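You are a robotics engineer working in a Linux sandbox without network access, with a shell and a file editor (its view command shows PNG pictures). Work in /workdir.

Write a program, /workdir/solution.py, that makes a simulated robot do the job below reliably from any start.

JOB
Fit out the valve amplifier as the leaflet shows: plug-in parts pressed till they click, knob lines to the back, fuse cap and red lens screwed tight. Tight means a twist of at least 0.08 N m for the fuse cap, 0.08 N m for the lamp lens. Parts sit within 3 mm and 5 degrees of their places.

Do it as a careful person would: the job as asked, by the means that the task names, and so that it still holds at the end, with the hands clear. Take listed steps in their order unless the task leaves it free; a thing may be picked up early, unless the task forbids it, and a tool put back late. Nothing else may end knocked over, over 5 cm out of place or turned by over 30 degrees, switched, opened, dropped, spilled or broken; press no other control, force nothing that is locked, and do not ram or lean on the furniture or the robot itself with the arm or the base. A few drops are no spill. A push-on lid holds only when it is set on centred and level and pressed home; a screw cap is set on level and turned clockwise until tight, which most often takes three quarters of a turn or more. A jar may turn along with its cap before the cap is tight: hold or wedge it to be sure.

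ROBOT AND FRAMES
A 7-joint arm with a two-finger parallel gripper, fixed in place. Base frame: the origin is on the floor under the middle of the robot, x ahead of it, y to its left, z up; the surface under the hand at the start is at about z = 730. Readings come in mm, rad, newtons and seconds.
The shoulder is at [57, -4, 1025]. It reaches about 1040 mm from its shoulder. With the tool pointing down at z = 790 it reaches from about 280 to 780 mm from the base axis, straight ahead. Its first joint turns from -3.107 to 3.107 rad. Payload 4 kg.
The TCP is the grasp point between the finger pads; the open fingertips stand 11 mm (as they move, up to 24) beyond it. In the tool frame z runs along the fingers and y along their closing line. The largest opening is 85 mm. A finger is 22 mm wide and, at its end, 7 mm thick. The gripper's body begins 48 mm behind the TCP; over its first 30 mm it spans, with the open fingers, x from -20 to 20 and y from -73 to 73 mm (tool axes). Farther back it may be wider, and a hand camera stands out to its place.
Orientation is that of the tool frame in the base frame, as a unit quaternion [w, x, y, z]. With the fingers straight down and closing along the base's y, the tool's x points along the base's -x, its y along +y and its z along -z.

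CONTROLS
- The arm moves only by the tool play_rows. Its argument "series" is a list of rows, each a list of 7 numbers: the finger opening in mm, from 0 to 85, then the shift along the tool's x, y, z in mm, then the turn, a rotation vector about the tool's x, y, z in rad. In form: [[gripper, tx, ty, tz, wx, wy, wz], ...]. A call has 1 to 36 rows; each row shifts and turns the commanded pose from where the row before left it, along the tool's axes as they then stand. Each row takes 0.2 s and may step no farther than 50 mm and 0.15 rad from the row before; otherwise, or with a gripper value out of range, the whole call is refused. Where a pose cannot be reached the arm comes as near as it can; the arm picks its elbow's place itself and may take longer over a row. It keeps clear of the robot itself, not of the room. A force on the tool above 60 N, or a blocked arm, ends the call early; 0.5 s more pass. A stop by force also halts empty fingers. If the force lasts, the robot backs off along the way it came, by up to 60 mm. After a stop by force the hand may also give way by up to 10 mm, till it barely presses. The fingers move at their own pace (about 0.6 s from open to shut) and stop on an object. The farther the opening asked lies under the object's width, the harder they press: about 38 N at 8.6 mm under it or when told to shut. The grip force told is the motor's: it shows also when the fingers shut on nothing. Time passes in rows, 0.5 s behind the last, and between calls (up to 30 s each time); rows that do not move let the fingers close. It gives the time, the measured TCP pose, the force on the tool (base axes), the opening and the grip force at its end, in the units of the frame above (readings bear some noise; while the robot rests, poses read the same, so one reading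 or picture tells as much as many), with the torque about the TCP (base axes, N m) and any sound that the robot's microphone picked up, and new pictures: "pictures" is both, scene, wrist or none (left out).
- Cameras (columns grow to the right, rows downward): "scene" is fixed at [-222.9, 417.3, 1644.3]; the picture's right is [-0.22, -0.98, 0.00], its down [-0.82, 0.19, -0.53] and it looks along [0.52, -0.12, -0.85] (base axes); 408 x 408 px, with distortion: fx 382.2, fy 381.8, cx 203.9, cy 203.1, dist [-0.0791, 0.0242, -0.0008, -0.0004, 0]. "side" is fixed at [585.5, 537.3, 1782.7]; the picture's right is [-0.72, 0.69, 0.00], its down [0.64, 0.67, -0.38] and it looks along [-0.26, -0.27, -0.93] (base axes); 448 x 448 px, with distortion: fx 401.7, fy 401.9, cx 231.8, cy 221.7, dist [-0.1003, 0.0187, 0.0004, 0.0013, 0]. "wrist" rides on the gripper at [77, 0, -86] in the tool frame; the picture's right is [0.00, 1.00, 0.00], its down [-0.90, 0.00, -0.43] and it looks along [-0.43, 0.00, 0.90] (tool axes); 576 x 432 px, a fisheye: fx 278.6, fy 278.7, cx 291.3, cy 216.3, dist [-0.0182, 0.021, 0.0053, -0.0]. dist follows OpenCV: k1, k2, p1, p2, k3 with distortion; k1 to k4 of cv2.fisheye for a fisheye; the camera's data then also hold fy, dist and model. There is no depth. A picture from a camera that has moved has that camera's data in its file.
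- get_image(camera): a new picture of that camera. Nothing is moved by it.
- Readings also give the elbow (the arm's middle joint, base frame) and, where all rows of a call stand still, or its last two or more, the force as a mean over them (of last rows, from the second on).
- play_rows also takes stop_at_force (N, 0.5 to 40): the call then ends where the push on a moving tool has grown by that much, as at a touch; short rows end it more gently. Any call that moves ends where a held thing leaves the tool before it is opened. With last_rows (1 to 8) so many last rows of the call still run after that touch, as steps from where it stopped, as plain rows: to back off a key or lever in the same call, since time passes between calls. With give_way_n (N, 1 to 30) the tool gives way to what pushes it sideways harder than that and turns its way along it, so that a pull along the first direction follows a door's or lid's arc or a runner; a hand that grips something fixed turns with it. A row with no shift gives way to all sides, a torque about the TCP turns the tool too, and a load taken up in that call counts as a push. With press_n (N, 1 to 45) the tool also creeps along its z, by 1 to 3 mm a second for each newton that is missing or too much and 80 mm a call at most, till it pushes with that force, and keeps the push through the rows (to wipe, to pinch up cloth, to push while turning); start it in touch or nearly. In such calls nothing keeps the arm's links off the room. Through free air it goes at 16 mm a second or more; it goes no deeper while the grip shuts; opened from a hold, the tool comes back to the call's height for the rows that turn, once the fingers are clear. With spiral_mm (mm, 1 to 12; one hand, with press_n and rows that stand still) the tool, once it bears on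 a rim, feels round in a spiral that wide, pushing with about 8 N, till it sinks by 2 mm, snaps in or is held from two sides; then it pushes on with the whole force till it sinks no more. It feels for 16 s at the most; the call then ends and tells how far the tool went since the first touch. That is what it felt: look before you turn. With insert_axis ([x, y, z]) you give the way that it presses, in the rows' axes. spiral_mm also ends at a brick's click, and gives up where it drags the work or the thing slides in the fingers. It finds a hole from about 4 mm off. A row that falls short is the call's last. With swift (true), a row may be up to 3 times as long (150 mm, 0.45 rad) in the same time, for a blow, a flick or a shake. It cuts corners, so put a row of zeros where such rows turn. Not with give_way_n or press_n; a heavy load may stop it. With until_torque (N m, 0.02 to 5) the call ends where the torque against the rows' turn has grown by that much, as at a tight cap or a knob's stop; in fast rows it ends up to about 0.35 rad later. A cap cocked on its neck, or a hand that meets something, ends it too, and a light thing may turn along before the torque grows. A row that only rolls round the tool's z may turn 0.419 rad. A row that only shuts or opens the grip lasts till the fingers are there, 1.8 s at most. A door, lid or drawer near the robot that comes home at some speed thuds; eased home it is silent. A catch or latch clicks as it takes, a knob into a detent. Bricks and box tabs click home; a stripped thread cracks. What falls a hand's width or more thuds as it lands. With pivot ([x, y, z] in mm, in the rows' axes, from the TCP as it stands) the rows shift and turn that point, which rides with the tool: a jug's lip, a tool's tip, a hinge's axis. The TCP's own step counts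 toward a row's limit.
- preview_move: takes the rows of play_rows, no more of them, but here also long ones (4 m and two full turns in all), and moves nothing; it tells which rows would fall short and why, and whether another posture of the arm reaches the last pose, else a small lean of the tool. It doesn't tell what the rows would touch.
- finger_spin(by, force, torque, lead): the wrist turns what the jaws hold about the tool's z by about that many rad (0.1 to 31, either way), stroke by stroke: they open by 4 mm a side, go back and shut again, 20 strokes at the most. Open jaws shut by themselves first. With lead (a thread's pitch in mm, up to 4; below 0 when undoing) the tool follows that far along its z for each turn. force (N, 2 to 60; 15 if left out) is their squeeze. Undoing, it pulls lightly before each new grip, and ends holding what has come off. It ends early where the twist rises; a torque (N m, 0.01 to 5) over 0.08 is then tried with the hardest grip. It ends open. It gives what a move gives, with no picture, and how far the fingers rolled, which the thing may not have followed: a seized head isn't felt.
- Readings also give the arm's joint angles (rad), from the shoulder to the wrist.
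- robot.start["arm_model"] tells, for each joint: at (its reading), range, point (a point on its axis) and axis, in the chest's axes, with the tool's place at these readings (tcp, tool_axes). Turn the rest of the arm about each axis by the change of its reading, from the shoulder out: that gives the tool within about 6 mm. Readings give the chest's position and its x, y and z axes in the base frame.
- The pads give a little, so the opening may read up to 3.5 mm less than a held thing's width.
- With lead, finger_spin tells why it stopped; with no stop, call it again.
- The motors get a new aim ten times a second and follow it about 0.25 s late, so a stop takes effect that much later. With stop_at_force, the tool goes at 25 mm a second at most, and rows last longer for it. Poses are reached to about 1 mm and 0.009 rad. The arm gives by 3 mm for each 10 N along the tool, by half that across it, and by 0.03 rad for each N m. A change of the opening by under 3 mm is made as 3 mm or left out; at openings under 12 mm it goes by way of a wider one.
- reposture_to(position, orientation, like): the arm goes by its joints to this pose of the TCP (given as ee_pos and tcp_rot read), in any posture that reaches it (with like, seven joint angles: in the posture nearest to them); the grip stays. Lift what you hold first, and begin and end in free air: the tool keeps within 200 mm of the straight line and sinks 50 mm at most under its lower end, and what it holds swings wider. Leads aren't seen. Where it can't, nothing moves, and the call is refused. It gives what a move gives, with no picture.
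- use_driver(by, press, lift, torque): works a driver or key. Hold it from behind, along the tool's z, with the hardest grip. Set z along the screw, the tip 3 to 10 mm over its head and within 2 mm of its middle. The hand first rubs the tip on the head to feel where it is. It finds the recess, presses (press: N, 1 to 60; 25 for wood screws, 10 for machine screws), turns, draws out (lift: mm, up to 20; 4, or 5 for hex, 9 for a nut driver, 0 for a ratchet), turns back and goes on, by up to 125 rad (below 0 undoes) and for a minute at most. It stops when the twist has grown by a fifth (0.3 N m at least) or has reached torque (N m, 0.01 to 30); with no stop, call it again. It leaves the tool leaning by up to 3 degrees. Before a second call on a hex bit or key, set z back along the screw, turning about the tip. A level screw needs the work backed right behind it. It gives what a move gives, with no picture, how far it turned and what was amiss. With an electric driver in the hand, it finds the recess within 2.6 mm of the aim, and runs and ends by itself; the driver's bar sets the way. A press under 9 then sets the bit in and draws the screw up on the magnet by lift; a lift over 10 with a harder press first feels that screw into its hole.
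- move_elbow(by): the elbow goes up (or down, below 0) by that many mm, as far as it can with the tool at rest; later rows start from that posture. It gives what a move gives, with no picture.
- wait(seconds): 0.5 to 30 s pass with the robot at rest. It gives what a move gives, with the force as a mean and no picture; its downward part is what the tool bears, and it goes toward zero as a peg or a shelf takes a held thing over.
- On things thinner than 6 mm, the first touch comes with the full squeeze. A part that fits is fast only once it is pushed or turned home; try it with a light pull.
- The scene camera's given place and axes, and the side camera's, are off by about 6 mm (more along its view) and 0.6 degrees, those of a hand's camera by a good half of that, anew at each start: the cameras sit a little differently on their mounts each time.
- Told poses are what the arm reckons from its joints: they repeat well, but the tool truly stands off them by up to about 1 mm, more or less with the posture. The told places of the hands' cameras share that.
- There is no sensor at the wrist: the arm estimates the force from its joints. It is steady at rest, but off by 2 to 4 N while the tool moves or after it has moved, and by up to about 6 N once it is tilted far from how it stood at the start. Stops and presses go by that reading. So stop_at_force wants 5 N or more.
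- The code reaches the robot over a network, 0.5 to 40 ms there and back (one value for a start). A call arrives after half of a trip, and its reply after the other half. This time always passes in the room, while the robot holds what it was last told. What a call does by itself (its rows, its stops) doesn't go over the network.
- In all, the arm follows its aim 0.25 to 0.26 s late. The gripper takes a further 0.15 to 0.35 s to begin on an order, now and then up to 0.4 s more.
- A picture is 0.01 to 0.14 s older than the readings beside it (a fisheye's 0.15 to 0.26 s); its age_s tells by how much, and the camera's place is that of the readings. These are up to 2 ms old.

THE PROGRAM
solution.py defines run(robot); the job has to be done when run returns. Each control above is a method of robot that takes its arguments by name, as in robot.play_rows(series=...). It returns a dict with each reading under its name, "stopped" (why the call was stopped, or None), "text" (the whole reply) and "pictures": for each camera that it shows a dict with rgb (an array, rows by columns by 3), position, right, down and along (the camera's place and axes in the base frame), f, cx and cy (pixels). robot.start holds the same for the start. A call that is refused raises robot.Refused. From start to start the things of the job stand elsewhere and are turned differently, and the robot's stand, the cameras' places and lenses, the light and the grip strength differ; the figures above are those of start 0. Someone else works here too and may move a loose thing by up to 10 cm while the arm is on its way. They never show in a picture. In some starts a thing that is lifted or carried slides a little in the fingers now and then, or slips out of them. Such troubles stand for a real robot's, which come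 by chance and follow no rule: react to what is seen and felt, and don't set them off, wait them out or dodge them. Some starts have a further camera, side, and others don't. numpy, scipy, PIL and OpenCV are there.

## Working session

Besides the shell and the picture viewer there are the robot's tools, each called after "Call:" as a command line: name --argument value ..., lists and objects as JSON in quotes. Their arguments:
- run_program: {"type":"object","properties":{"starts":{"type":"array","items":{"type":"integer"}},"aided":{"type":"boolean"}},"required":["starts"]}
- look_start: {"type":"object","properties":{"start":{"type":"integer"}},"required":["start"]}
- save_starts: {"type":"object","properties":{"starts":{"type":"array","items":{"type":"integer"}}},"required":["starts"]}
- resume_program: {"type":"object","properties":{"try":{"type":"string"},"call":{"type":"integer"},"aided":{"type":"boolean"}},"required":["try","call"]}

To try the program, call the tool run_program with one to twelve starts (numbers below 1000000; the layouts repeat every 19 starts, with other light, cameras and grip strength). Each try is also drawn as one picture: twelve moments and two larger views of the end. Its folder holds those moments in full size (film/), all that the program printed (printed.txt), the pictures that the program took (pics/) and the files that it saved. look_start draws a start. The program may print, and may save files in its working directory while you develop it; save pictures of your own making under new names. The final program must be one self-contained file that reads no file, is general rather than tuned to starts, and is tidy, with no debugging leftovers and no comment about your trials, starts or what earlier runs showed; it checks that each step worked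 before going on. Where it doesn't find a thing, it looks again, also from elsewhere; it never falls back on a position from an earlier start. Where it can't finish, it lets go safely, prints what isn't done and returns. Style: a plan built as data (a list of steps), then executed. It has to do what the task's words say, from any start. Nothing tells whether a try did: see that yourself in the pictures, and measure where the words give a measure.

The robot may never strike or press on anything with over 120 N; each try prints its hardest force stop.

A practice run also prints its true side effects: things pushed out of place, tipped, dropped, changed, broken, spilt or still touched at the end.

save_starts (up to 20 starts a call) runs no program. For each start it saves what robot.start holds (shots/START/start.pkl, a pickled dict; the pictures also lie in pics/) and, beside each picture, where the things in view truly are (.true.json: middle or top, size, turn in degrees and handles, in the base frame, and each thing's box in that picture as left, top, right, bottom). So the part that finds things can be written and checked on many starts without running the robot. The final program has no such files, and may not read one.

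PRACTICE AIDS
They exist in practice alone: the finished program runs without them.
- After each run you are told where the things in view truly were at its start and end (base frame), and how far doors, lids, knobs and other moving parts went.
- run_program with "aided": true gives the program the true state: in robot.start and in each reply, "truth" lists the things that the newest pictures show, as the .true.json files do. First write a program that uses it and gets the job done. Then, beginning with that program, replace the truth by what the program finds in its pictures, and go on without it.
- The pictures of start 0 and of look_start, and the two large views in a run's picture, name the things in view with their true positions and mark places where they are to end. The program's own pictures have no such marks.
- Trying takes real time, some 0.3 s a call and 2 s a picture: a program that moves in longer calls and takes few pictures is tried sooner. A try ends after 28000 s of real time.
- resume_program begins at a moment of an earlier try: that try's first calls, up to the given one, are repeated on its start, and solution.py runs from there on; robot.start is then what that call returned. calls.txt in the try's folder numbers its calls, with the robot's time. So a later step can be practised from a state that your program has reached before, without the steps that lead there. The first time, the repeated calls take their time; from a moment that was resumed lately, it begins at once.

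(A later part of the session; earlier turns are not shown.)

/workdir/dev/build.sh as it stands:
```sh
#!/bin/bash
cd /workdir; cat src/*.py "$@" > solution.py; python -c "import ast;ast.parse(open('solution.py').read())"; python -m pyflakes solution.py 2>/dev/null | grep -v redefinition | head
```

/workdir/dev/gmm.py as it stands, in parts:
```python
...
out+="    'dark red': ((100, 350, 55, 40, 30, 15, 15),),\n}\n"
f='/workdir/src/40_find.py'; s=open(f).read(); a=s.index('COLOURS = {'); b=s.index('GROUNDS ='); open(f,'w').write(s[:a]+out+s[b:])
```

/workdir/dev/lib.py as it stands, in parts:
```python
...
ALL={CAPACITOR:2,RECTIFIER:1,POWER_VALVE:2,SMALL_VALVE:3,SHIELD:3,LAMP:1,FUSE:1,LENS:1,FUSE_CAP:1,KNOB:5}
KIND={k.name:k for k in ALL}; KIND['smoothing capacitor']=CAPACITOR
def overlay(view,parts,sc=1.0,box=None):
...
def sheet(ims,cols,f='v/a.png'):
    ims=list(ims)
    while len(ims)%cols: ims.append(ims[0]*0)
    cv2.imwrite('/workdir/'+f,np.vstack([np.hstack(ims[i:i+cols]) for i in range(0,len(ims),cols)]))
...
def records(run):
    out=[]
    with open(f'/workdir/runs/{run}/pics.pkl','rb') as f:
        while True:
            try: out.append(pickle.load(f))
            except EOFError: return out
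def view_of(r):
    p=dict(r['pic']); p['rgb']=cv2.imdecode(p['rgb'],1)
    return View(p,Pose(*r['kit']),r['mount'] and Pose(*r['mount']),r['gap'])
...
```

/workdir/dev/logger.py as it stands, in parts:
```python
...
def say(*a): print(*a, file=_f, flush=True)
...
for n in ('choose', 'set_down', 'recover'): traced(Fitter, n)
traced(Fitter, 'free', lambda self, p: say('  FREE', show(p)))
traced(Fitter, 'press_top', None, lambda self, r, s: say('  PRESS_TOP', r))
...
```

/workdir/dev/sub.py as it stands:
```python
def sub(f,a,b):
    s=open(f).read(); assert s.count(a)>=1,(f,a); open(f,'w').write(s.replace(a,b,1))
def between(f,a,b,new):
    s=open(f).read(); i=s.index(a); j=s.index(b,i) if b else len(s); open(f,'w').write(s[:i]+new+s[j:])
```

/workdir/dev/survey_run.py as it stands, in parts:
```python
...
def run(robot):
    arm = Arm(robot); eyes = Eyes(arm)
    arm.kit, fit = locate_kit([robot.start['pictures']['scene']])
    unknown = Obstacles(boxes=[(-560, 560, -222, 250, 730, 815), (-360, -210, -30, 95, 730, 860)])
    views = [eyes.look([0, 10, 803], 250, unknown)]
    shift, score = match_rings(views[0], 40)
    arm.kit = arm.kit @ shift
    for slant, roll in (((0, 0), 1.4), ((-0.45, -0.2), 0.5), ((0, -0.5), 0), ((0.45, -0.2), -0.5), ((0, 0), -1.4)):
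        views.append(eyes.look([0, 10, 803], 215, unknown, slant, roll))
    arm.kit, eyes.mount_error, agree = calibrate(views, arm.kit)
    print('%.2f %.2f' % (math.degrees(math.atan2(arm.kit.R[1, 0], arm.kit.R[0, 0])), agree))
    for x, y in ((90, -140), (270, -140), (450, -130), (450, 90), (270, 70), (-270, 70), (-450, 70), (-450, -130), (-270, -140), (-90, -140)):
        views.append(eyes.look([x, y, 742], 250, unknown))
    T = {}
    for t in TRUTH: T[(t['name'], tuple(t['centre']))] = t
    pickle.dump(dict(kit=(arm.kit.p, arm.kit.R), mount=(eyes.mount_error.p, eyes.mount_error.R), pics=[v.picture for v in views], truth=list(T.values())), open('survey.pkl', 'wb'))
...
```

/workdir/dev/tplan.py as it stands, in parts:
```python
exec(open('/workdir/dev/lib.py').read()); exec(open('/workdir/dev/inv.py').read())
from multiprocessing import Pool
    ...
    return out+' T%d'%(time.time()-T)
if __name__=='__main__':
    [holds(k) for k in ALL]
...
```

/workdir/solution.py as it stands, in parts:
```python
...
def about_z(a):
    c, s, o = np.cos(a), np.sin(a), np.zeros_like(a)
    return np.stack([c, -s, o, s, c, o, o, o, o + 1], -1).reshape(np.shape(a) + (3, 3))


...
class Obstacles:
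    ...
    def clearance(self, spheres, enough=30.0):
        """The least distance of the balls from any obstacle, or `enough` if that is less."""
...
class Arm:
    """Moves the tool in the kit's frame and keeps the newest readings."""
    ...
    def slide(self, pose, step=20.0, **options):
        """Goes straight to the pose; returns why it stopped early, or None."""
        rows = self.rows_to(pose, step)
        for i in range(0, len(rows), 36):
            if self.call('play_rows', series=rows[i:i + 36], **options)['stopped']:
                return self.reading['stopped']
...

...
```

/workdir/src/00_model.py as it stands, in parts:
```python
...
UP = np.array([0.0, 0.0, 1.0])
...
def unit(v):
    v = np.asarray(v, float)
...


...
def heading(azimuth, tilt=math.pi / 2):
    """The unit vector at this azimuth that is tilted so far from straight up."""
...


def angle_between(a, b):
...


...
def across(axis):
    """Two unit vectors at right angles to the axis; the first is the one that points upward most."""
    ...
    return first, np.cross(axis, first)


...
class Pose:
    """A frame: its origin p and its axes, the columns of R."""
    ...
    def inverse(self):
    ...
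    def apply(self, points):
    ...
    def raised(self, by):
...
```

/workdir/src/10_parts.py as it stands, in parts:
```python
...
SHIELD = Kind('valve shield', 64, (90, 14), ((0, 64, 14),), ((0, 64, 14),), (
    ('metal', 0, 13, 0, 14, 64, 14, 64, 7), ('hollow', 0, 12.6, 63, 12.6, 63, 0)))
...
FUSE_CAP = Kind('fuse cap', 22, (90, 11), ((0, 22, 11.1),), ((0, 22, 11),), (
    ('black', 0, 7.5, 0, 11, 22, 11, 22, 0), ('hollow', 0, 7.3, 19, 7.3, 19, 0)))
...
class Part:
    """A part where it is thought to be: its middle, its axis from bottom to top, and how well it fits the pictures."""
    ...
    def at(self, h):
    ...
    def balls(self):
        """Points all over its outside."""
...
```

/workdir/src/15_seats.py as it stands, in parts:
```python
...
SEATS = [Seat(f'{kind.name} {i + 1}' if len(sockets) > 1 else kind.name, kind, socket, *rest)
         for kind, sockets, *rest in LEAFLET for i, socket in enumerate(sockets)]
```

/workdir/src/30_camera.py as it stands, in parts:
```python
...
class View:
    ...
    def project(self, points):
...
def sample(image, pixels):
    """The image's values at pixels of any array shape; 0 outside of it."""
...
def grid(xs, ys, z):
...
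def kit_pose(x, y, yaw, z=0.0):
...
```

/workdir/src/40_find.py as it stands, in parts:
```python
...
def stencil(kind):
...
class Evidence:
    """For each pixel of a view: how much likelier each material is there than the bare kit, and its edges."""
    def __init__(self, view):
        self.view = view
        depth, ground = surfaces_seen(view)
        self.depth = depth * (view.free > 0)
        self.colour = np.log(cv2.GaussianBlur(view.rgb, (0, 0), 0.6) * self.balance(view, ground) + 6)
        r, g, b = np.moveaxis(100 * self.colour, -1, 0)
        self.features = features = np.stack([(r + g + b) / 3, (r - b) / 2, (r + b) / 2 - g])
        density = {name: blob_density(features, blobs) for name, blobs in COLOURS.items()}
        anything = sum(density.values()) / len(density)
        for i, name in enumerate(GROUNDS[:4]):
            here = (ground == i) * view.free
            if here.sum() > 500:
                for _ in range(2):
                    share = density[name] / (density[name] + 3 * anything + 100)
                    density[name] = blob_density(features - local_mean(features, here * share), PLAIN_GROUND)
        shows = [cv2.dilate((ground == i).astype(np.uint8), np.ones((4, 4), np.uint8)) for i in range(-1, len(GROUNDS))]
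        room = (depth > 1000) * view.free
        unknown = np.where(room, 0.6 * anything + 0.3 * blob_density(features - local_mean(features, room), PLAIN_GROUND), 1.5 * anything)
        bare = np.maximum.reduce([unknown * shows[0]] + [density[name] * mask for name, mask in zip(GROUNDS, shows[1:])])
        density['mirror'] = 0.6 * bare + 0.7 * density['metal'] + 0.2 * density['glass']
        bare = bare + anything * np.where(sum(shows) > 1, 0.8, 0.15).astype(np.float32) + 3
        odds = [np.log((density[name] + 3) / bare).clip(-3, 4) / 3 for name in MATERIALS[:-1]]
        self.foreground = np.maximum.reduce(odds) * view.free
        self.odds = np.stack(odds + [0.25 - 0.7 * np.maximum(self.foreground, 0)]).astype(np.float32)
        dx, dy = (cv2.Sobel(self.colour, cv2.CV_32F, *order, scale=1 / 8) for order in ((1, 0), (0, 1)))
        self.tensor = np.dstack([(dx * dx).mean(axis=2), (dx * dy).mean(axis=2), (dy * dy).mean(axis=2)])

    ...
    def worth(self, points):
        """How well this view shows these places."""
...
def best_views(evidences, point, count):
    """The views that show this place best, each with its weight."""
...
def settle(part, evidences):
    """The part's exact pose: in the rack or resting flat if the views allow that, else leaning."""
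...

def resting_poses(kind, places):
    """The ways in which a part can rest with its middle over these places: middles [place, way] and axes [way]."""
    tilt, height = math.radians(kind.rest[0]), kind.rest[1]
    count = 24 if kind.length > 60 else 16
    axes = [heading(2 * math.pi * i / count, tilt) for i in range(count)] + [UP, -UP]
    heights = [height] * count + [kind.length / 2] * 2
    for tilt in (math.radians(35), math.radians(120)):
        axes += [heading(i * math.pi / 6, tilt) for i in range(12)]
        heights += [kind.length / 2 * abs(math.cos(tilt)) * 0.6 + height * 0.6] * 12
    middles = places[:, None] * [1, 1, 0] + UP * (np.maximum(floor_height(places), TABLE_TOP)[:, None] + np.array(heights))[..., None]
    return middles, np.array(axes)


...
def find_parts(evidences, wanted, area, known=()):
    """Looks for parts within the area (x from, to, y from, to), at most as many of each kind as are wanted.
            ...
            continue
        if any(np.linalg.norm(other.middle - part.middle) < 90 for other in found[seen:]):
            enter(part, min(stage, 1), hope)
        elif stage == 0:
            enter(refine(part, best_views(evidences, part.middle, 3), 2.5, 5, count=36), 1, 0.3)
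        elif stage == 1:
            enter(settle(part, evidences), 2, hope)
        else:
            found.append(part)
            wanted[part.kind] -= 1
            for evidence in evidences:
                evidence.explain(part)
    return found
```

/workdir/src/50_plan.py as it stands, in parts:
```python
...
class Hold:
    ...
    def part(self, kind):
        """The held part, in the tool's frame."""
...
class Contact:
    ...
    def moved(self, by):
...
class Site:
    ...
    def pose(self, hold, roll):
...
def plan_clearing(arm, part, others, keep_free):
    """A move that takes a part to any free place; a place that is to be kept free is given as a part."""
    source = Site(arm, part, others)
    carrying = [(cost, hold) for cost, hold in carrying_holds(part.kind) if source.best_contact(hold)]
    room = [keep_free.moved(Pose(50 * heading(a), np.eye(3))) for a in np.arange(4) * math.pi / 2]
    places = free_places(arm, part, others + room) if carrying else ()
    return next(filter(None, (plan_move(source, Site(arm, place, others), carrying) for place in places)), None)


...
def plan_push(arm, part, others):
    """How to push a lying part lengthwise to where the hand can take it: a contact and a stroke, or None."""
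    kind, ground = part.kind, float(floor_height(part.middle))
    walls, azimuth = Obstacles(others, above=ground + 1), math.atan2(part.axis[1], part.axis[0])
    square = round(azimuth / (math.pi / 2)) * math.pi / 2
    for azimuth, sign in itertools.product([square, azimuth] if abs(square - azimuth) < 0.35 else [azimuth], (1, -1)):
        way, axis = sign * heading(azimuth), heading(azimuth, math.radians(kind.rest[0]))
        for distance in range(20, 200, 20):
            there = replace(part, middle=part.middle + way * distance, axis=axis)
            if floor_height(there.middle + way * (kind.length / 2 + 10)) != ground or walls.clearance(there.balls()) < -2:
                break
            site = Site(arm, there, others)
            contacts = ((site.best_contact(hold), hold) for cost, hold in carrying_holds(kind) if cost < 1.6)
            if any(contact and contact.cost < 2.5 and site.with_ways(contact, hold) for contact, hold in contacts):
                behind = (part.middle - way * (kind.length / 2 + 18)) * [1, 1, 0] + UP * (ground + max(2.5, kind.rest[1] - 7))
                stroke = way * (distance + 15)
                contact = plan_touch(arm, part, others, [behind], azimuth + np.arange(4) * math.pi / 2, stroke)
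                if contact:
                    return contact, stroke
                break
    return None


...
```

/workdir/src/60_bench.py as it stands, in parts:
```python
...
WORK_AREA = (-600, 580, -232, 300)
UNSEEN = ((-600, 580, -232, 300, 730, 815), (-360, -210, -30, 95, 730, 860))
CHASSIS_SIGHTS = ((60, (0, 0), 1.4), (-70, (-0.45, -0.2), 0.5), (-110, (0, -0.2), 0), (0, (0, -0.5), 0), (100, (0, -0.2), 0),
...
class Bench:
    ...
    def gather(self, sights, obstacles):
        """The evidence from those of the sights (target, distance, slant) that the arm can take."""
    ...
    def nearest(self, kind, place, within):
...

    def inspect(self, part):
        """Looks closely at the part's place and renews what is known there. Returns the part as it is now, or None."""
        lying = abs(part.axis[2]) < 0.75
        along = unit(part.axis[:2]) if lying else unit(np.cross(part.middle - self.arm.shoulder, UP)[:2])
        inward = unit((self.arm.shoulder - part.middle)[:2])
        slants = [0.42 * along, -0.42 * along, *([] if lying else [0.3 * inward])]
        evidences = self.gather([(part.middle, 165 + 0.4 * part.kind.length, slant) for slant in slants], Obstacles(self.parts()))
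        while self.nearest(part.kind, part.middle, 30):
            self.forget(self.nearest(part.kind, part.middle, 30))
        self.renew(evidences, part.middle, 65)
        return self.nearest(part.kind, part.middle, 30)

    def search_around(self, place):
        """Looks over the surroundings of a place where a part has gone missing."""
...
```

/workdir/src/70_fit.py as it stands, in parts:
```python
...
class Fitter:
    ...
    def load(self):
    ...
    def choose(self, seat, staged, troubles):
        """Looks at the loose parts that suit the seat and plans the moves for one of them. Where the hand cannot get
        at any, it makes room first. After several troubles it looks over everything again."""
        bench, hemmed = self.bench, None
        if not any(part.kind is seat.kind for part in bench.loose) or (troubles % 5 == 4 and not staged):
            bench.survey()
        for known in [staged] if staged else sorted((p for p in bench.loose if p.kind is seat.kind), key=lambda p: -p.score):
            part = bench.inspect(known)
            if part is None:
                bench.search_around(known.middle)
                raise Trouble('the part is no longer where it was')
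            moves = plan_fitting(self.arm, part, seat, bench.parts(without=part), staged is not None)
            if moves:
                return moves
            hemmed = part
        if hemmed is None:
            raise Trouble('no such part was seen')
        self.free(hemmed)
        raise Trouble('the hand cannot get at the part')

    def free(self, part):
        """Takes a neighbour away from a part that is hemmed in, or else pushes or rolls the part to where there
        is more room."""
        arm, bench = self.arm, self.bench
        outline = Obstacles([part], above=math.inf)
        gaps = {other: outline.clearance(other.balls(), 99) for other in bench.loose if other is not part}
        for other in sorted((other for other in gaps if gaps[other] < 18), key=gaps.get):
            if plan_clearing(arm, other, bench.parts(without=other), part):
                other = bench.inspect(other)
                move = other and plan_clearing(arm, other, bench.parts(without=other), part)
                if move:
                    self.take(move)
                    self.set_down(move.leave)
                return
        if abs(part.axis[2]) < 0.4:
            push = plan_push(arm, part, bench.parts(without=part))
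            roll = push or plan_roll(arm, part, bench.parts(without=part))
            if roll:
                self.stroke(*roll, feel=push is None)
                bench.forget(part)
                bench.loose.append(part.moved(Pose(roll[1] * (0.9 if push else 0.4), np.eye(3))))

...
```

```bash
cd /workdir; export OMP_NUM_THREADS=1; python - <<'E'
exec(open('dev/sub.py').read())
sub('src/50_plan.py',"range(20, 200, 20)","range(20, 200, 10)")
sub('src/50_plan.py',"way * (kind.length / 2 + 10)) != ground","way * (kind.length / 2 + 6)) != ground")
sub('src/50_plan.py',"stroke = way * (distance + 15)","stroke = way * (distance + 12)")
sub('src/50_plan.py',"keep_free.moved(Pose(50 * heading(a), np.eye(3))) for a in np.arange(4) * math.pi / 2]","keep_free.moved(Pose(r * heading(a), np.eye(3))) for a in np.arange(4) * math.pi / 2 for r in (50, 100)]")
sub('src/70_fit.py',"self.free(hemmed)","self.free(hemmed, max(18, 30 * (troubles - 2)))")
sub('src/70_fit.py',"def free(self, part):","def free(self, part, reach):")
sub('src/70_fit.py',"gaps[other] < 18","gaps[other] < reach")
sub('src/70_fit.py',"outline.clearance(other.balls(), 99)","outline.clearance(other.balls(), reach)")
sub('src/70_fit.py','''"""Takes a neighbour away from a part that is hemmed in, or else pushes or rolls the part to where there
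        is more room."""''','''"""Takes a neighbour within reach away from a part that is hemmed in, or else pushes or rolls the part to
        where there is more room."""''')
sub('src/60_bench.py',"(-360, -210, -30, 95, 730, 860)","(-365, -205, -30, 95, 730, 860)")
sub('dev/logger.py',"lambda self, p: say('  FREE'","lambda self, p, *a: say('  FREE'")
E
cat > dev/tinsp.py <<'E'
# regression on inspection views: python dev/tinsp.py [build RUN...]
exec(open('/workdir/dev/lib.py').read())
from multiprocessing import Pool
cv2.setNumThreads(1)
os.makedirs('data/insp',exist_ok=True)
def build(run):
    R=records(run); groups=[]; last=None
    for r in R:
        if r['tag']=='inspect' and r['truth']:
            v=view_of(r); aim=v.pose.R@np.array([0,-math.sin(0.2),math.cos(0.2)]); kit=Pose(*r['kit'])
            T=[dict(t,k=kit.inverse().apply(t['centre'])) for t in r['truth'] if t['name'] in KIND]
            t=min(T,key=lambda t:angle_between(t['k']-v.eye,aim))
            if angle_between(t['k']-v.eye,aim)>0.06: last=None; continue
            if last and last['seat']==r['seat'] and np.linalg.norm(last['t']['k']-t['k'])<2 and len(last['r'])<(2 if 40<t['tilt']<140 else 3): last['r'].append(r)
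            else: last=dict(seat=r['seat'],t=t,r=[r],run=run); groups.append(last)
        else: last=None
    seen=[]
    for i,g in enumerate(groups):
        if len(g['r'])<2 or sum(np.linalg.norm(g['t']['k']-k)<2 for k in seen)>=2: continue
        seen.append(g['t']['k'])
        for r in g['r']: r['truth']=None
        pickle.dump(g,open(f'data/insp/{run}_{i:02d}.pkl','wb'))
def one(f):
    g=load(f); t=g['t']; k=KIND[t['name']]; ev=[Evidence(view_of(r)) for r in g['r']]
    i=[s.name for s in SEATS].index(g['seat']); x,y=t['k'][:2]
    want=collections.Counter(s.kind for s in SEATS[i:]); want[k]=max(want[k],1)
    F=find_parts(ev,want,(x-65,x+65,y-65,y+65),[s.part for s in SEATS[:i]])
    c=[p for p in F if p.kind is k and np.linalg.norm(p.middle-t['k'])<15]
    if not c: return f,k.name,t,None,None,[(p.kind.name,round(p.score,2)) for p in F if np.linalg.norm(p.middle-t['k'])<30]
    p=c[0]; ev=[Evidence(view_of(r)) for r in g['r']]
    q=settle(replace(p,axis=-p.axis),ev)
    return f,k.name,t,(p.middle,p.axis,p.score),q.score,None
if __name__=='__main__':
    if sys.argv[1:2]==['build']:
        for r in sys.argv[2:]: build(r)
        sys.exit()
    for k in ALL: stencil(k)
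    files=sorted(f for f in glob.glob('data/insp/*.pkl') if not sys.argv[1:] or any(a in load(f)['t']['name'] for a in sys.argv[1:]))
    with Pool(2) as P: out=P.map(one,files)
    pickle.dump(out,open('data/insp_out.pkl','wb'))
    for k in ALL:
        o=[x for x in out if KIND[x[1]] is k]; ok=[x for x in o if x[3]]
        if not o: continue
        e=np.array([np.linalg.norm(x[3][0]-x[2]['k']) for x in ok]); sc=np.sort([x[3][2] for x in ok]); mg=np.sort([x[3][2]-x[4] for x in ok])
        print(k.name,len(ok),'/',len(o),'err med %.1f max %.1f'%(np.median(e),e.max()),'score',sc[:3],'%.2f'%np.median(sc),'margin',mg[:4],'%.2f'%np.median(mg))
        for x in o:
            if not x[3]: print('   MISS',x[0][10:-4],x[2]['k'].round(),x[5])
            elif abs(math.degrees(math.acos(np.clip(x[3][1][2],-1,1)))-x[2]['tilt'])>7 or np.linalg.norm(x[3][0]-x[2]['k'])>3.5: print('   OFF',x[0][10:-4],x[2]['k'].round(),x[3][0]-x[2]['k'],x[2]['tilt'],x[3][1],'%.2f %.2f'%(x[3][2],x[4]))
E
python dev/tinsp.py build 019_start5 019_start10 019_start12 019_start14 020_start0 020_start1 020_start4 020_start11; ls data/insp | wc -l; time python dev/tinsp.py
```

```text
142
capacitor 21 / 21 err med 1.2 max 2.1 score [0.96 1.18 1.2 ] 1.32 margin [0.2  0.23 0.23 0.25] 0.29
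rectifier valve 13 / 13 err med 1.1 max 1.8 score [0.96 0.97 0.99] 1.05 margin [-0.01 -0.    0.    0.  ] 0.71
power valve 25 / 25 err med 1.0 max 2.0 score [0.89 0.92 0.93] 1.04 margin [-0. -0. -0.  0.] 0.33
small valve 20 / 22 err med 1.2 max 1.8 score [0.62 0.68 0.68] 0.90 margin [0.13 0.14 0.17 0.17] 0.19
   MISS 020_start1_07 [-452. -121.  741.] []
   MISS 020_start1_08 [-452. -121.  741.] []
valve shield 20 / 20 err med 0.9 max 1.7 score [0.8  0.81 0.91] 1.06 margin [-0.06  0.02  0.03  0.03] 0.06
pilot lamp 9 / 9 err med 1.2 max 1.5 score [0.67 0.85 0.85] 0.95 margin [0.28 0.64 0.64 0.69] 0.76
fuse 5 / 5 err med 1.1 max 1.4 score [0.93 0.97 1.05] 1.05 margin [-0. -0. -0.  0.] -0.00
lamp lens 8 / 8 err med 1.2 max 5.1 score [1.15 1.18 1.19] 1.21 margin [-0.1   0.13  0.22  0.59] 0.60
   OFF 019_start12_23 [ 359. -150.  754.] [ 4.94  1.31 -0.46] 90 [1.  0.1 0. ] 1.19 1.29
fuse cap 7 / 7 err med 1.0 max 1.4 score [1.08 1.24 1.25] 1.25 margin [-0.04  0.05  0.35  0.36] 0.36
control knob 12 / 12 err med 1.2 max 1.6 score [1.45 1.46 1.46] 1.48 margin [0.78 0.78 0.8  0.81] 0.82
real	1m42.701s
user	3m7.805s
sys	0m5.001s
```

```bash
cd /workdir; export OMP_NUM_THREADS=1; cat > /tmp/v.py <<'E'
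exec(open('/workdir/dev/lib.py').read())
out=[x for x in load('data/insp_out.pkl') if x[1]=='valve shield']
out.sort(key=lambda x:x[3][2]-x[4]); ims=[]
for x in out[:12]+[x for x in load('data/insp_out.pkl') if x[1]=='fuse cap' and x[3][2]-x[4]<0.1]:
    g=load(x[0]); p=Part(KIND[x[1]],x[3][0],x[3][1])
    for r in g['r'][:2]:
        v=view_of(r); im=overlay(v,[],1,(p.middle,90 if x[1]=='valve shield' else 50,160))
        c=v.project(p.middle); n=int((90 if x[1]=='valve shield' else 50)*v.focal[0]/np.linalg.norm(p.middle-v.eye)); q=(v.project(p.at(p.kind.length+8))-c)*160/n+80
        cv2.circle(im,(int(q[0]),int(q[1])),2,(0,0,255),-1)
        cv2.putText(im,'%.2f %d'%(x[3][2]-x[4],math.degrees(angle_between(p.axis,v.eye-p.middle))),(2,12),0,0.4,(255,0,255),1); ims.append(im)
sheet(ims,8)
E
python /tmp/v.py
```

```text
(no output)
```

View /workdir/v/a.png

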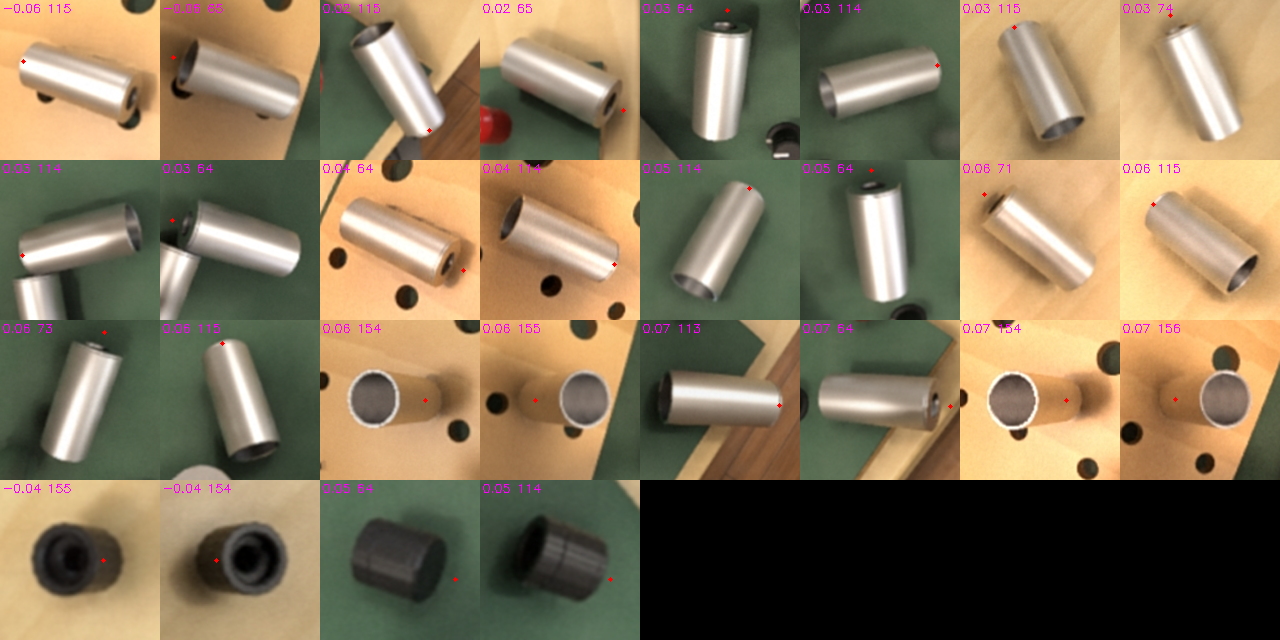

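```bash
cd /workdir; export OMP_NUM_THREADS=1; cat > /tmp/v.py <<'E'
exec(open('/workdir/dev/lib.py').read())
def feat(e,centre,normal,rin,rout):
    c=normal@unit(e.view.eye-centre)
    if c<0.2: return None
    a,b=across(normal); t=np.arange(24)*math.pi/12; ring=np.outer(np.cos(t),a)+np.outer(np.sin(t),b); best=[]
    for d in (-1,0,1):
        s=[sample(e.colour,e.view.project(centre+d*normal+ring[:,None]*np.linspace(*r,4)[:,None])).mean(axis=1) for r in (rin,rout)]
        diff=np.median(s[1]-s[0],axis=0); best.append((np.linalg.norm(diff)/3**.5,diff.mean()))
    return '%.2f/%.2f'%max(best)
for name,rin,rout in (('valve shield',(3.5,6),(8.5,11)),('fuse cap',(4,6.5),(8.3,10))):
  out=[x for x in load('data/insp_out.pkl') if x[1]==name]; out.sort(key=lambda x:x[3][2]-x[4])
  for x in out:
    g=load(x[0]); p=Part(KIND[x[1]],x[3][0],x[3][1]); ev=[Evidence(view_of(r)) for r in g['r']]
    print(name[-4:],x[2]['tilt'],'top',[f for e in ev for f in [feat(e,p.at(p.kind.length),p.axis,rin,rout)] if f],'bottom',[f for e in ev for f in [feat(e,p.at(0),-p.axis,rin,rout)] if f])
E
python /tmp/v.py | tr -d "'"
```

```text
ield 90 top [0.23/0.22] bottom [0.61/0.61]
ield 90 top [0.68/0.68] bottom [0.32/-0.32]
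ield 90 top [0.38/-0.38] bottom [0.49/-0.49]
ield 90 top [] bottom [0.18/-0.18]
ield 90 top [0.16/-0.15] bottom [0.30/-0.30]
ield 90 top [0.76/0.76] bottom [0.22/0.22]
ield 90 top [0.45/0.45] bottom [0.40/-0.40]
ield 90 top [] bottom [0.12/-0.11]
ield 90 top [] bottom [0.35/0.35]
ield 180 top [] bottom [0.10/-0.10, 0.15/-0.15, 0.09/-0.09]
ield 90 top [0.13/-0.05] bottom [0.14/0.14]
ield 180 top [] bottom [0.12/-0.12, 0.13/-0.13, 0.07/-0.07]
ield 101 top [] bottom [0.08/-0.08]
ield 0 top [2.03/2.03, 1.71/1.71, 1.87/1.86] bottom []
ield 0 top [1.80/1.80, 1.53/1.53, 1.81/1.81] bottom []
ield 0 top [1.84/1.84, 1.46/1.46, 1.79/1.79] bottom []
ield 0 top [1.79/1.78, 1.58/1.57, 1.86/1.86] bottom []
ield 0 top [1.88/1.87, 1.52/1.51, 1.73/1.72] bottom []
ield 0 top [1.85/1.85, 1.52/1.52, 1.87/1.87] bottom []
ield 0 top [1.77/1.77, 1.74/1.74, 1.93/1.93] bottom []
 cap 180 top [] bottom [0.81/0.81, 1.69/1.69, 1.01/1.01]
 cap 90 top [0.35/0.35] bottom [0.79/0.79]
 cap 0 top [0.03/-0.02, 0.11/-0.11, 0.03/-0.03] bottom []
 cap 0 top [0.05/-0.05, 0.10/-0.10, 0.07/-0.07] bottom []
 cap 0 top [0.04/-0.04, 0.11/-0.11, 0.04/-0.04] bottom []
 cap 0 top [0.06/-0.06, 0.11/-0.11, 0.04/-0.04] bottom []
 cap 0 top [0.05/-0.04, 0.09/-0.08, 0.04/-0.03] bottom []
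```

```bash
cd /workdir; export OMP_NUM_THREADS=1; cat > /tmp/v.py <<'E'
exec(open('/workdir/dev/lib.py').read())
def feat(e,centre,normal,rin,rout):
    c=normal@unit(e.view.eye-centre)
    if c<0.2: return None
    a,b=across(normal); t=np.arange(24)*math.pi/12; ring=np.outer(np.cos(t),a)+np.outer(np.sin(t),b); F=np.moveaxis(e.features,0,-1).copy()
    s=[sample(F,e.view.project(centre+ring[:,None]*np.linspace(*r,4)[:,None])).mean(axis=1) for r in (rin,rout)]
    return '%d:%d c%d/%d'%(math.degrees(math.acos(c)),np.median(s[1][:,0]-s[0][:,0]),np.linalg.norm(np.median(s[1][:,1:],axis=0)),np.linalg.norm(np.median(s[0][:,1:],axis=0)))
for name,rin,rout in (('valve shield',(3.5,6),(8.5,11)),('fuse cap',(4,6.5),(8.3,10))):
  out=[x for x in load('data/insp_out.pkl') if x[1]==name]; out.sort(key=lambda x:x[3][2]-x[4])
  for x in out[:14 if name[0]=='v' else 3]:
    g=load(x[0]); p=Part(KIND[x[1]],x[3][0],x[3][1]); ev=[Evidence(view_of(r)) for r in g['r']]
    print(name[-4:],x[2]['tilt'],'top',[f for e in ev for f in [feat(e,p.at(p.kind.length),p.axis,rin,rout)] if f],'bottom',[f for e in ev for f in [feat(e,p.at(0),-p.axis,rin,rout)] if f])
E
python /tmp/v.py | tr -d "'"
```

```text
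ield 90 top [74:15 c11/6] bottom [73:61 c21/19]
ield 90 top [74:69 c18/20] bottom [73:-32 c5/0]
ield 90 top [74:-37 c21/4] bottom [75:-40 c5/2]
ield 90 top [] bottom [73:-9 c6/1]
ield 90 top [73:-4 c16/4] bottom [74:-18 c3/1]
ield 90 top [74:38 c26/17] bottom [74:18 c14/9]
ield 90 top [73:16 c18/4] bottom [74:-34 c3/1]
ield 90 top [] bottom [73:-10 c5/1]
ield 90 top [] bottom [73:25 c5/3]
ield 180 top [] bottom [29:-6 c1/1, 28:-14 c1/1, 21:-9 c1/0]
ield 90 top [73:-5 c19/4] bottom [75:4 c7/7]
ield 180 top [] bottom [30:-11 c0/0, 28:-12 c1/1, 20:-7 c2/1]
ield 101 top [] bottom [61:-8 c3/2]
ield 0 top [31:203 c0/8, 27:167 c8/5, 21:186 c0/15] bottom []
 cap 180 top [] bottom [26:74 c5/5, 26:159 c2/2, 19:93 c3/5]
 cap 90 top [68:25 c16/11] bottom [69:69 c19/10]
 cap 0 top [27:-2 c2/1, 25:-9 c1/0, 18:-2 c0/2] bottom []
```

```bash
cd /workdir; export OMP_NUM_THREADS=1; python - <<'E'
exec(open('dev/sub.py').read())
sub('src/40_find.py','''def resting_poses(''','''def ends_agree(part, chosen):
    """From -1 to 1: whether the end faces of a shield or fuse cap look as they should. The cap's open end and the
    shield's lid show a dark middle, and the lid mirrors the coloured ground."""
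    a, b = across(part.axis)
    ring, total = np.array([a * math.cos(t) + b * math.sin(t) for t in np.arange(24) * math.pi / 12]), 0.0
    for (evidence, _), side in itertools.product(chosen if part.kind in (SHIELD, FUSE_CAP) else (), (1, -1)):
        face, view = part.at(part.kind.length * (side > 0)), evidence.view
        if side * part.axis @ unit(view.eye - face) > 0.2 and evidence.worth(face + 8 * ring).min() > 0:
            inner, outer = (np.median([sample(f, view.project(face + ring[:, None] * np.array(radii)[:, None])).mean(axis=1)
                                       for f in evidence.features], axis=1) for radii in ((4, 5, 6), (8.5, 9.3, 10.1)))
            marked = max((outer[0] - inner[0]) / 45, math.hypot(*outer[1:]) / 12 * (part.kind is SHIELD))
            total += side * np.clip(marked - 1, -1, 1) * (1 if part.kind is SHIELD else -1)
    return float(np.clip(total, -1, 1))


def right_way_round(part, evidences):
    """The part, or the same with its ends swapped if that fits better."""
    chosen = best_views(evidences, part.middle, 5)
    swapped = settle(replace(part, axis=-part.axis, line=None), evidences)
    return max((part, swapped), key=lambda option: option.score + 0.1 * ends_agree(option, chosen))


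def resting_poses(''')
sub('src/40_find.py','''            found.append(part)
            wanted''','''            part = right_way_round(part, evidences)
            found.append(part)
            wanted''')
sub('src/40_find.py','''        bare = bare + anything''','''        for name in ('glass', 'stem', 'pins', 'mica'):
            density[name] = density[name] + 0.25 * bare
        bare = bare + anything''')
E
time python dev/tinsp.py; timeout 400 python dev/tfind.py | cut -c1-260
```

```text
capacitor 21 / 21 err med 1.2 max 2.0 score [0.96 1.2  1.2 ] 1.32 margin [0.22 0.23 0.24 0.24] 0.29
rectifier valve 13 / 13 err med 1.0 max 1.7 score [0.99 1.   1.03] 1.06 margin [-0.  0.  0.  0.] 0.70
power valve 25 / 25 err med 1.1 max 2.1 score [0.92 0.94 0.95] 1.05 margin [0. 0. 0. 0.] 0.34
small valve 22 / 22 err med 1.2 max 1.7 score [0.5  0.56 0.68] 0.89 margin [0.13 0.15 0.16 0.16] 0.19
valve shield 20 / 20 err med 0.9 max 1.7 score [0.81 0.81 0.91] 1.06 margin [0.02 0.02 0.03 0.03] 0.07
pilot lamp 9 / 9 err med 1.3 max 1.5 score [0.66 0.84 0.85] 0.94 margin [0.28 0.64 0.64 0.68] 0.77
fuse 5 / 5 err med 1.1 max 1.5 score [0.94 0.99 1.07] 1.07 margin [0. 0. 0. 0.] 0.00
lamp lens 8 / 8 err med 0.9 max 1.9 score [1.15 1.18 1.21] 1.23 margin [0.11 0.14 0.22 0.58] 0.60
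fuse cap 7 / 7 err med 1.0 max 1.4 score [1.08 1.24 1.25] 1.25 margin [-0.04  0.06  0.35  0.35] 0.35
control knob 12 / 12 err med 1.2 max 1.6 score [1.45 1.46 1.46] 1.47 margin [0.78 0.78 0.8  0.81] 0.82
== 0: 20 found, 2.1+17.9 s
== 1: 20 found, 2.3+19.1 s
== 2: 20 found, 2.0+16.3 s
== 3: 20 found, 2.0+16.8 s
== 4: 21 found, 1.9+19.7 s | X valve s -61,139,769 0.48
== 5: 20 found, 2.0+19.6 s
== 6: 20 found, 2.2+18.6 s
== 7: 20 found, 2.1+21.3 s
== 8: 20 found, 2.1+19.7 s
== 9: 20 found, 2.1+21.2 s
== 13: 20 found, 2.2+20.0 s
== 14: 20 found, 2.2+20.6 s
== 16: 20 found, 2.1+21.1 s
== 17: 20 found, 2.2+18.5 s
capacitor 28 med|e| [0.6  0.66 0.64 0.  ] score 1.1 1.29
rectifier valve 14 med|e| [0.85 0.97 0.2  0.  ] score 0.78 0.91
power valve 28 med|e| [0.63 0.63 0.22 0.  ] score 0.81 0.96
small valve 42 med|e| [0.67 0.61 0.45 0.  ] score 0.48 0.93
valve shield 42 med|e| [0.66 0.55 0.2  0.  ] score 0.53 1.26
pilot lamp 14 med|e| [0.61 0.79 0.22 0.  ] score 0.74 1.13
fuse 14 med|e| [0.64 0.99 0.2  0.  ] score 0.63 0.74
lamp lens 14 med|e| [0.54 0.64 0.36 0.  ] score 1.09 1.2
fuse cap 14 med|e| [0.52 0.61 0.2  0.  ] score 1.01 1.24
control knob 30 med|e| [0.66 0.63 0.35 0.  ] score 1.14 1.38
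real	1m37.001s
user	2m57.849s
sys	0m4.540s
```

```bash
cd /workdir; export OMP_NUM_THREADS=1; python - <<'E'
exec(open('dev/sub.py').read())
between('src/60_bench.py',"    def inspect(","        evidences = self.gather([(part.middle",'''    def inspect(self, part, variant=0):
        """Looks closely at the part's place and renews what is known there. Returns the part as it is now, or None.
        Each variant looks from other sides."""
        lying = abs(part.axis[2]) < 0.75
        along = unit(part.axis[:2]) if lying else unit(np.cross(part.middle - self.arm.shoulder, UP)[:2])
        along = along * (0.6 if lying and part.kind in (SHIELD, FUSE_CAP) else 0.42)
        slants = [along, -along, *([] if lying else [0.3 * unit((self.arm.shoulder - part.middle)[:2])])]
        slants = [slant + 0.2 * min(variant, 1) * heading(2.4 * variant)[:2] for slant in slants]
''')
sub('src/70_fit.py','''            part = bench.inspect(known)
            if part is None:
                bench.search_around(known.middle)
                raise''','''            part = bench.inspect(known, troubles)
            if part is None:
                bench.search_around(known.middle)
                part = bench.nearest(known.kind, known.middle, 8)
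            if part is None:
                raise''')
E
awk '/== power valve 1/,/== power valve 2/' runs/020_start1/log.txt | grep -v "repo" | cut -c1-200 | head -24;  grep -h "LINE_UP\|SCREW\|SEATED control\|PRESS_TOP" runs/020_start11/log.txt | cut -c1-80; grep rolled runs/020_start11/log.txt | tr -d '\n ' | sed 's/rolled/ /g'
```

```text
== power valve 1 real 196 cpu 31
    260 play n1  [ 56.    6.8 844.8] F [0.7 5.7 3.8] gap 85.1  
  INSPECT power valve [-307.1  144.9  758. ] az -172 tilt 92.0 sc 1.06 | true (array([-0.6, -0.2,  0.3]), 92)
  MOVE (72, 1) cost 4.1 open 51 51 held at [-21.5   0.   13.7] to power valve [ 32.   2. 841.] az 0 tilt 0.0 sc 0.00 hand az -75
    278 play n1  [-249.8  100.9  844.7] F [-1.  -0.4  1.8] gap 51.1  
    289 play n2 stop_at_force=12 [-290.3  140.4  790.4] F [0.5 1.2 2.7] gap 51.1  
    290 play n4 stop_at_force=10 [-290.6  140.5  777.3] F [0.3 0.6 2.3] gap 51.1  
    292 play n1  [-290.5  140.5  777.4] F [0.3 0.7 2.4] gap 32.9  
    293 play n3  [-290.9  140.4  801.3] F [ 0.3  0.7 -0.1] gap 32.9  
  HOLD true-believed (tool) [-0.4 -0.  -0.3] tilt 92 / 92.2
  HOLD true-believed (tool) [-0.8  0.4  2.4] tilt 3 / 0.1
    308 play n2 stop_at_force=12 [ 37.1 -16.9 844.5] F [1.4 5.2 4.3] gap 32.9  
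    309 play n2 stop_at_force=10 [ 37.  -16.8 838.2] F [1.1 5.3 4.4] gap 32.9  
    316 play n10 press_n=25 [ 27.8 -12.2 834.9] F [-0.3  3.6 11. ] gap 32.9  
    333 play n10 press_n=25 [ 32.9 -14.7 834.7] F [ 3.5  6.4 11.7] gap 32.9  
    335 play n5  [ 32.9 -16.9 855.2] F [0.4 4.7 3.9] gap 32.9  
  TROUBLE in set_in the part does not go in
    336 play n4  [ 32.9 -16.8 855. ] F [0.4 4.8 3.6] gap 32.9  
    348 play n1 stop_at_force=12 [  39.5 -168.1  793.1] F [-0.7 -1.5  0.7] gap 32.9  
    349 play n4 stop_at_force=10 [  39.9 -168.5  781. ] F [-1.2 -2.9  9.4] gap 32.9  
    350 play n1 stop_at_force=10 [  39.6 -167.8  781. ] F [-1.6 -3.8 13.4] gap 32.9  
    352 play n1  [  39.4 -168.   781.2] F [ 0.6 -1.7  2. ] gap 51.4  
    353 play n3  [  39. -168.  800.] F [-0.2 -0.6  1.8] gap 51.4  
    354 play n1  [  39.  -167.9  800.1] F [ 0.2 -0.8  1.9] gap 85.1  
  PRESS_TOP True
  PRESS_TOP True
  SCREW True
  SCREW True
  LINE_UP -18.7
  SEATED control knob 1 (array([-0.1,  0.1, -0. ]), 0, -46.0)
  LINE_UP -1.2
  SEATED control knob 2 (array([ 0.1,  0.9, -0. ]), 0, -46.0)
  LINE_UP 16.2
  SEATED control knob 3 (array([-49.9,   0.9,  -0. ]), 0, -46.0)
  LINE_UP -3.3
  SEATED control knob 4 (array([-99.9,   0.9,  -0. ]), 0, -46.0)
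  LINE_UP -2.4
  SEATED control knob 5 (array([-149.9,    0.9,   -0. ]), 0, -46.0)
 1.292 1.292 1.292 1.292 1.292 1.292 1.292 1.292 1.292 1.292 1.292 1.292 1.292 1.292 0.367 0.035 1.292 1.292 1.292 1.292 1.292 1.292 1.292 1.292 1.292 1.292 1.292 1.292 1.292 1.292 0.367 0.035
```

```bash
cd /workdir; export OMP_NUM_THREADS=1; grep -h "INSPECT control\|LINE_UP\|MOVE" runs/020_start11/log.txt | tail -15 | cut -c1-120;  cat > /tmp/v.py <<'E'
exec(open('/workdir/dev/lib.py').read())
ims=[]
R=records('020_start11')
for seat in SEATS[-5:]:
    rs=[r for r in R if r['seat']==seat.name]
    for r in rs:
        if r['tag']=='check_place': c=r['held'][1]
    for r in [r for r in rs if r['tag']=='inspect'][:1]+[r for r in rs if r['tag'] in('check_place','hold','line_up')]:
        v=view_of(r); m=c if r['tag'] in('inspect','check_place') else Pose(*r['pose']).apply([0,0,19.8])
        P=grid(np.arange(-20,20,0.25),np.arange(20,-20,-0.25),0)+m+9.5*UP
        ims.append(np.ascontiguousarray(sample(v.rgb,v.project(P))[:,:,::-1].clip(0,255).astype(np.uint8)))
sheet(ims,5)
E
python /tmp/v.py
```

```text
  INSPECT control knob [ 284.  -137.   751.5] az 0 tilt 0.0 sc 1.47 line 49.9 | true (array([-0.5,  0.9, -0.5]), 0)
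  MOVE (0, 1) cost 2.2 open 38 38 held at [ 0.   0.  19.8] to control knob [-128.  -60.  805.] az 0 tilt 0.0 sc 0.00 lin
  LINE_UP -18.7
  INSPECT control knob [ 227.6 -137.5  751.5] az 0 tilt 0.0 sc 1.45 line 114.3 | true (array([ 0.8,  1.3, -0.5]), 0)
  MOVE (0, 1) cost 2.2 open 38 38 held at [ 0.   0.  19.8] to control knob [-78. -60. 805.] az 0 tilt 0.0 sc 0.00 line 9
  LINE_UP -1.2
  INSPECT control knob [ 117.9 -147.8  751.5] az 0 tilt 0.0 sc 1.39 line -7.4 | true (array([-195.8,   88.7,   53.5]), 0
  MOVE (0, 1) cost 2.2 open 38 38 held at [ 0.   0.  19.8] to control knob [-28. -60. 805.] az 0 tilt 0.0 sc 0.00 line 9
  LINE_UP 16.2
  INSPECT control knob [284.4 -70.4 751.5] az 0 tilt 0.0 sc 1.48 line 72.3 | true (array([-362.3,   11.3,   53.5]), 0)
  MOVE (0, 1) cost 2.2 open 38 38 held at [ 0.   0.  19.8] to control knob [ 22. -60. 805.] az 0 tilt 0.0 sc 0.00 line 9
  LINE_UP -3.3
  INSPECT control knob [228.4 -70.5 751.5] az 0 tilt 0.0 sc 1.44 line 147.5 | true (array([-306.2,   11.4,   53.5]), 0)
  MOVE (0, 1) cost 2.2 open 38 38 held at [ 0.   0.  19.8] to control knob [ 72. -60. 805.] az 0 tilt 0.0 sc 0.00 line 9
  LINE_UP -2.4
```

View /workdir/v/a.png

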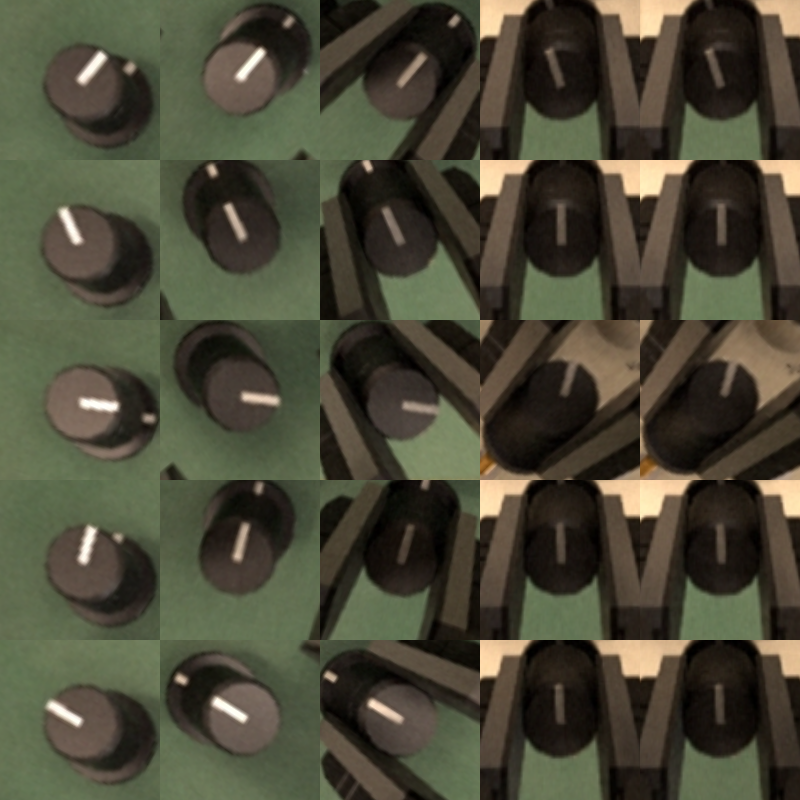

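```bash
cd /workdir; export OMP_NUM_THREADS=1; grep -n "press_n\|finger_spin" runs/020_start11/calls.txt | cut -c1-60,200-260 | tail -42 | awk 'NR<=6||NR>=34'; grep "^KIT" runs/020_start11/log.txt; awk '/== control knob 1/,/== control knob 2/' runs/020_start11/log.txt | tail -7 | cut -c1-120; tail -3 runs/020_start11/calls.txt | cut -c1-200
```

```text
711:711 1387.9 s finger_spin
713:713 1397.7 s finger_spin
715:715 1407.5 s finger_spin
717:717 1417.3 s finger_spin
719:719 1427.1 s finger_spin
721:721 1436.9 s finger_spin
KIT [469.9 356.7   0. ] -45.01
    1798 play n3 stop_at_force=10 [-127.9  -59.4  840.3] F [ 0.  -0.8 -0.5] gap 19.9  
    1798 play n1 stop_at_force=10 [-128.1  -59.8  840.5] F [-0.1 -0.5 -0.9] gap 19.9  
    1809 play n10 press_n=18 [-128.1  -60.5  824.2] F [-0.1  0.7 -0.9] gap 19.9 stopped in row 10: it sank and bears aga
    1810 play n1  [-128.1  -60.5  824.1] F [-0.8 -0.8 -1.3] gap 37.4  
    1811 play n3  [-128.5  -60.1  854.7] F [ 0.5  0.1 -2.3] gap 37.4  
  SEATED control knob 1 (array([-0.1,  0.1, -0. ]), 0, -46.0)
== control knob 2 real 1160 cpu 84
966 2002.5 s play_rows
967 2002.5 s get_image
968 2006.8 s play_rows
```

```bash
cd /workdir; export OMP_NUM_THREADS=1; awk '$2>1797 && $2<1812' runs/020_start11/calls.txt | tr '\n' ';'
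cat > dev/x1.py <<'E'


def run(robot):
    np.set_printoptions(precision=2, suppress=True)
    arm = Arm(robot); arm.kit = kit_pose(469.9, 356.7, math.radians(-45.01)); arm.opening = 0.0
    def tell(tag):
        r = arm.reading; T = [t for t in robot.get_image(camera='wrist').get('truth') if t['name'] == 'control knob' and t['centre'][2] > 790]
        print(tag, arm.pose.p, r['wrist_force'], r['moment'], arm.gap, r['stopped'], 'heard' in r['text'] and r['text'][r['text'].find('heard'):][:20], [(t['centre'], t['yaw']) for t in T])
    tell('start'); p0 = arm.pose
    for i in range(3):
        arm.slide(Pose(p0.p, p0.R @ about_z(0.09 * (i + 1)))); tell('turn')
    arm.slide(p0); tell('back')
    for i in range(4):
        arm.slide(arm.pose.raised(5), 1, stop_at_force=35); tell('pull')
E
dev/build.sh dev/x1.py
```

```text
833 1797.5 s play_rows;834 1798.2 s play_rows;835 1808.7 s play_rows;836 1809.8 s play_rows;837 1810.9 s play_rows;838 1810.9 s get_image;
```

Call:
resume_program --try "020_start11" --call 835 --aided true

```text
start 11: the program ran to its end; ended at 1838 s after 17 calls; force stops 0; side effects: amp knob1 is still touched; picture: runs/021_start11/film.png
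truly, at the start (base frame, mm): fuse middle [139.0, 486.0, 758.0], turned -45.0 degrees; small valve middle [160.0, 611.0, 740.0], turned 137.0 degrees; valve shield middle [629.0, 191.0, 774.0], turned -45.0 degrees; small valve middle [266.0, 423.0, 753.0], turned -42.0 degrees; valve shield middle [668.0, 152.0, 774.0], turned -45.0 degrees; small valve middle [262.0, 718.0, 740.0], turned 126.0 degrees; valve shield middle [837.0, 2.0, 744.0], turned -40.0 degrees; power valve middle [387.0, 662.0, 758.0], turned -155.0 degrees; power valve middle [290.0, 523.0, 790.0], turned -45.0 degrees; rectifier valve middle [311.0, 605.0, 799.0], turned -45.0 degrees; smoothing capacitor middle [673.0, 224.0, 759.0], turned 84.0 degrees; smoothing capacitor middle [781.0, 241.0, 759.0], turned 85.0 degrees; pilot lamp middle [252.0, 378.0, 748.0], turned -164.0 degrees; fuse cap middle [677.0, 74.0, 753.0], turned 92.0 degrees; lamp lens middle [621.0, -8.0, 753.0], turned 136.0 degrees; control knob middle [535.0, 99.0, 751.0], turned -20.0 degrees
truly, at the end (base frame, mm): small valve middle [381.0, 449.0, 823.0], turned 85.0 degrees; valve shield middle [381.0, 449.0, 826.0], turned -91.0 degrees; small valve middle [451.0, 378.0, 823.0], turned -124.0 degrees; valve shield middle [416.0, 414.0, 826.0], turned -104.0 degrees; small valve middle [416.0, 414.0, 823.0], turned 121.0 degrees; valve shield middle [452.0, 379.0, 826.0], turned 21.0 degrees; power valve middle [494.0, 336.0, 841.0], turned -75.0 degrees; power valve middle [534.0, 297.0, 841.0], turned 90.0 degrees; rectifier valve middle [553.0, 362.0, 849.0], turned 14.0 degrees; smoothing capacitor middle [514.0, 401.0, 821.0], turned -91.0 degrees; smoothing capacitor middle [477.0, 438.0, 820.0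], turned 116.0 degrees; pilot lamp middle [516.0, 216.0, 808.0], turned -12.0 degrees; fuse cap middle [559.0, 251.0, 818.0], turned 108.0 degrees; lamp lens middle [516.0, 216.0, 813.0], turned -2.0 degrees; control knob middle [535.0, 99.0, 751.0], turned -20.0 degrees; control knob middle [338.0, 406.0, 825.0], turned -46.0 degrees
start [-127.48  -58.92  824.6 ] [0.4, -0.8, -0.6] [0.06, -0.21, 0.01] 19.9 stopped in row 10: it sank and bears again, or is held from two sides; the commanded pose is now the measured one heard: snap
stopped  [([337.0, 405.0, 805.0], -43.0)]
turn [-127.55  -58.99  824.6 ] [-0.4, 0.1, -0.4] [0.1, -0.09, 0.21] 19.9 None False [([337.0, 405.0, 805.0], -48.0)]
turn [-127.48  -59.07  824.5 ] [-0.3, -0.7, -0.1] [0.17, -0.07, 0.07] 19.9 None False [([337.0, 405.0, 805.0], -52.0)]
turn [-127.55  -59.14  824.6 ] [-0.1, -0.9, -0.8] [0.18, 0.05, -0.03] 19.9 None False [([337.0, 405.0, 805.0], -57.0)]
back [-127.41  -58.43  824.6 ] [-0.9, 0.0, -0.7] [0.13, -0.1, -0.08] 19.9 None False [([337.0, 405.0, 805.0], -46.0)]
pull [-127.48  -58.5   824.6 ] [1.0, 1.5, -11.4] [0.17, -0.21, -0.02] 19.9 None False [([337.0, 405.0, 806.0], -46.0)]
pull [-127.13  -58.29  835.3 ] [-0.2, -2.0, -0.6] [0.41, 0.05, -0.03] 19.9 None heard: pop [([337.0, 405.0, 816.0], -46.0)]
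pull [-127.06  -58.78  839.7 ] [0.1, -1.1, -2.7] [0.2, 0.1, -0.07] 19.9 None False [([337.0, 405.0, 820.0], -46.0)]
pull [-126.84  -57.72  844.9 ] [-0.2, -1.0, -2.8] [0.17, -0.1, -0.12] 19.9 None False [([338.0, 406.0, 825.0], -46.0)]
```

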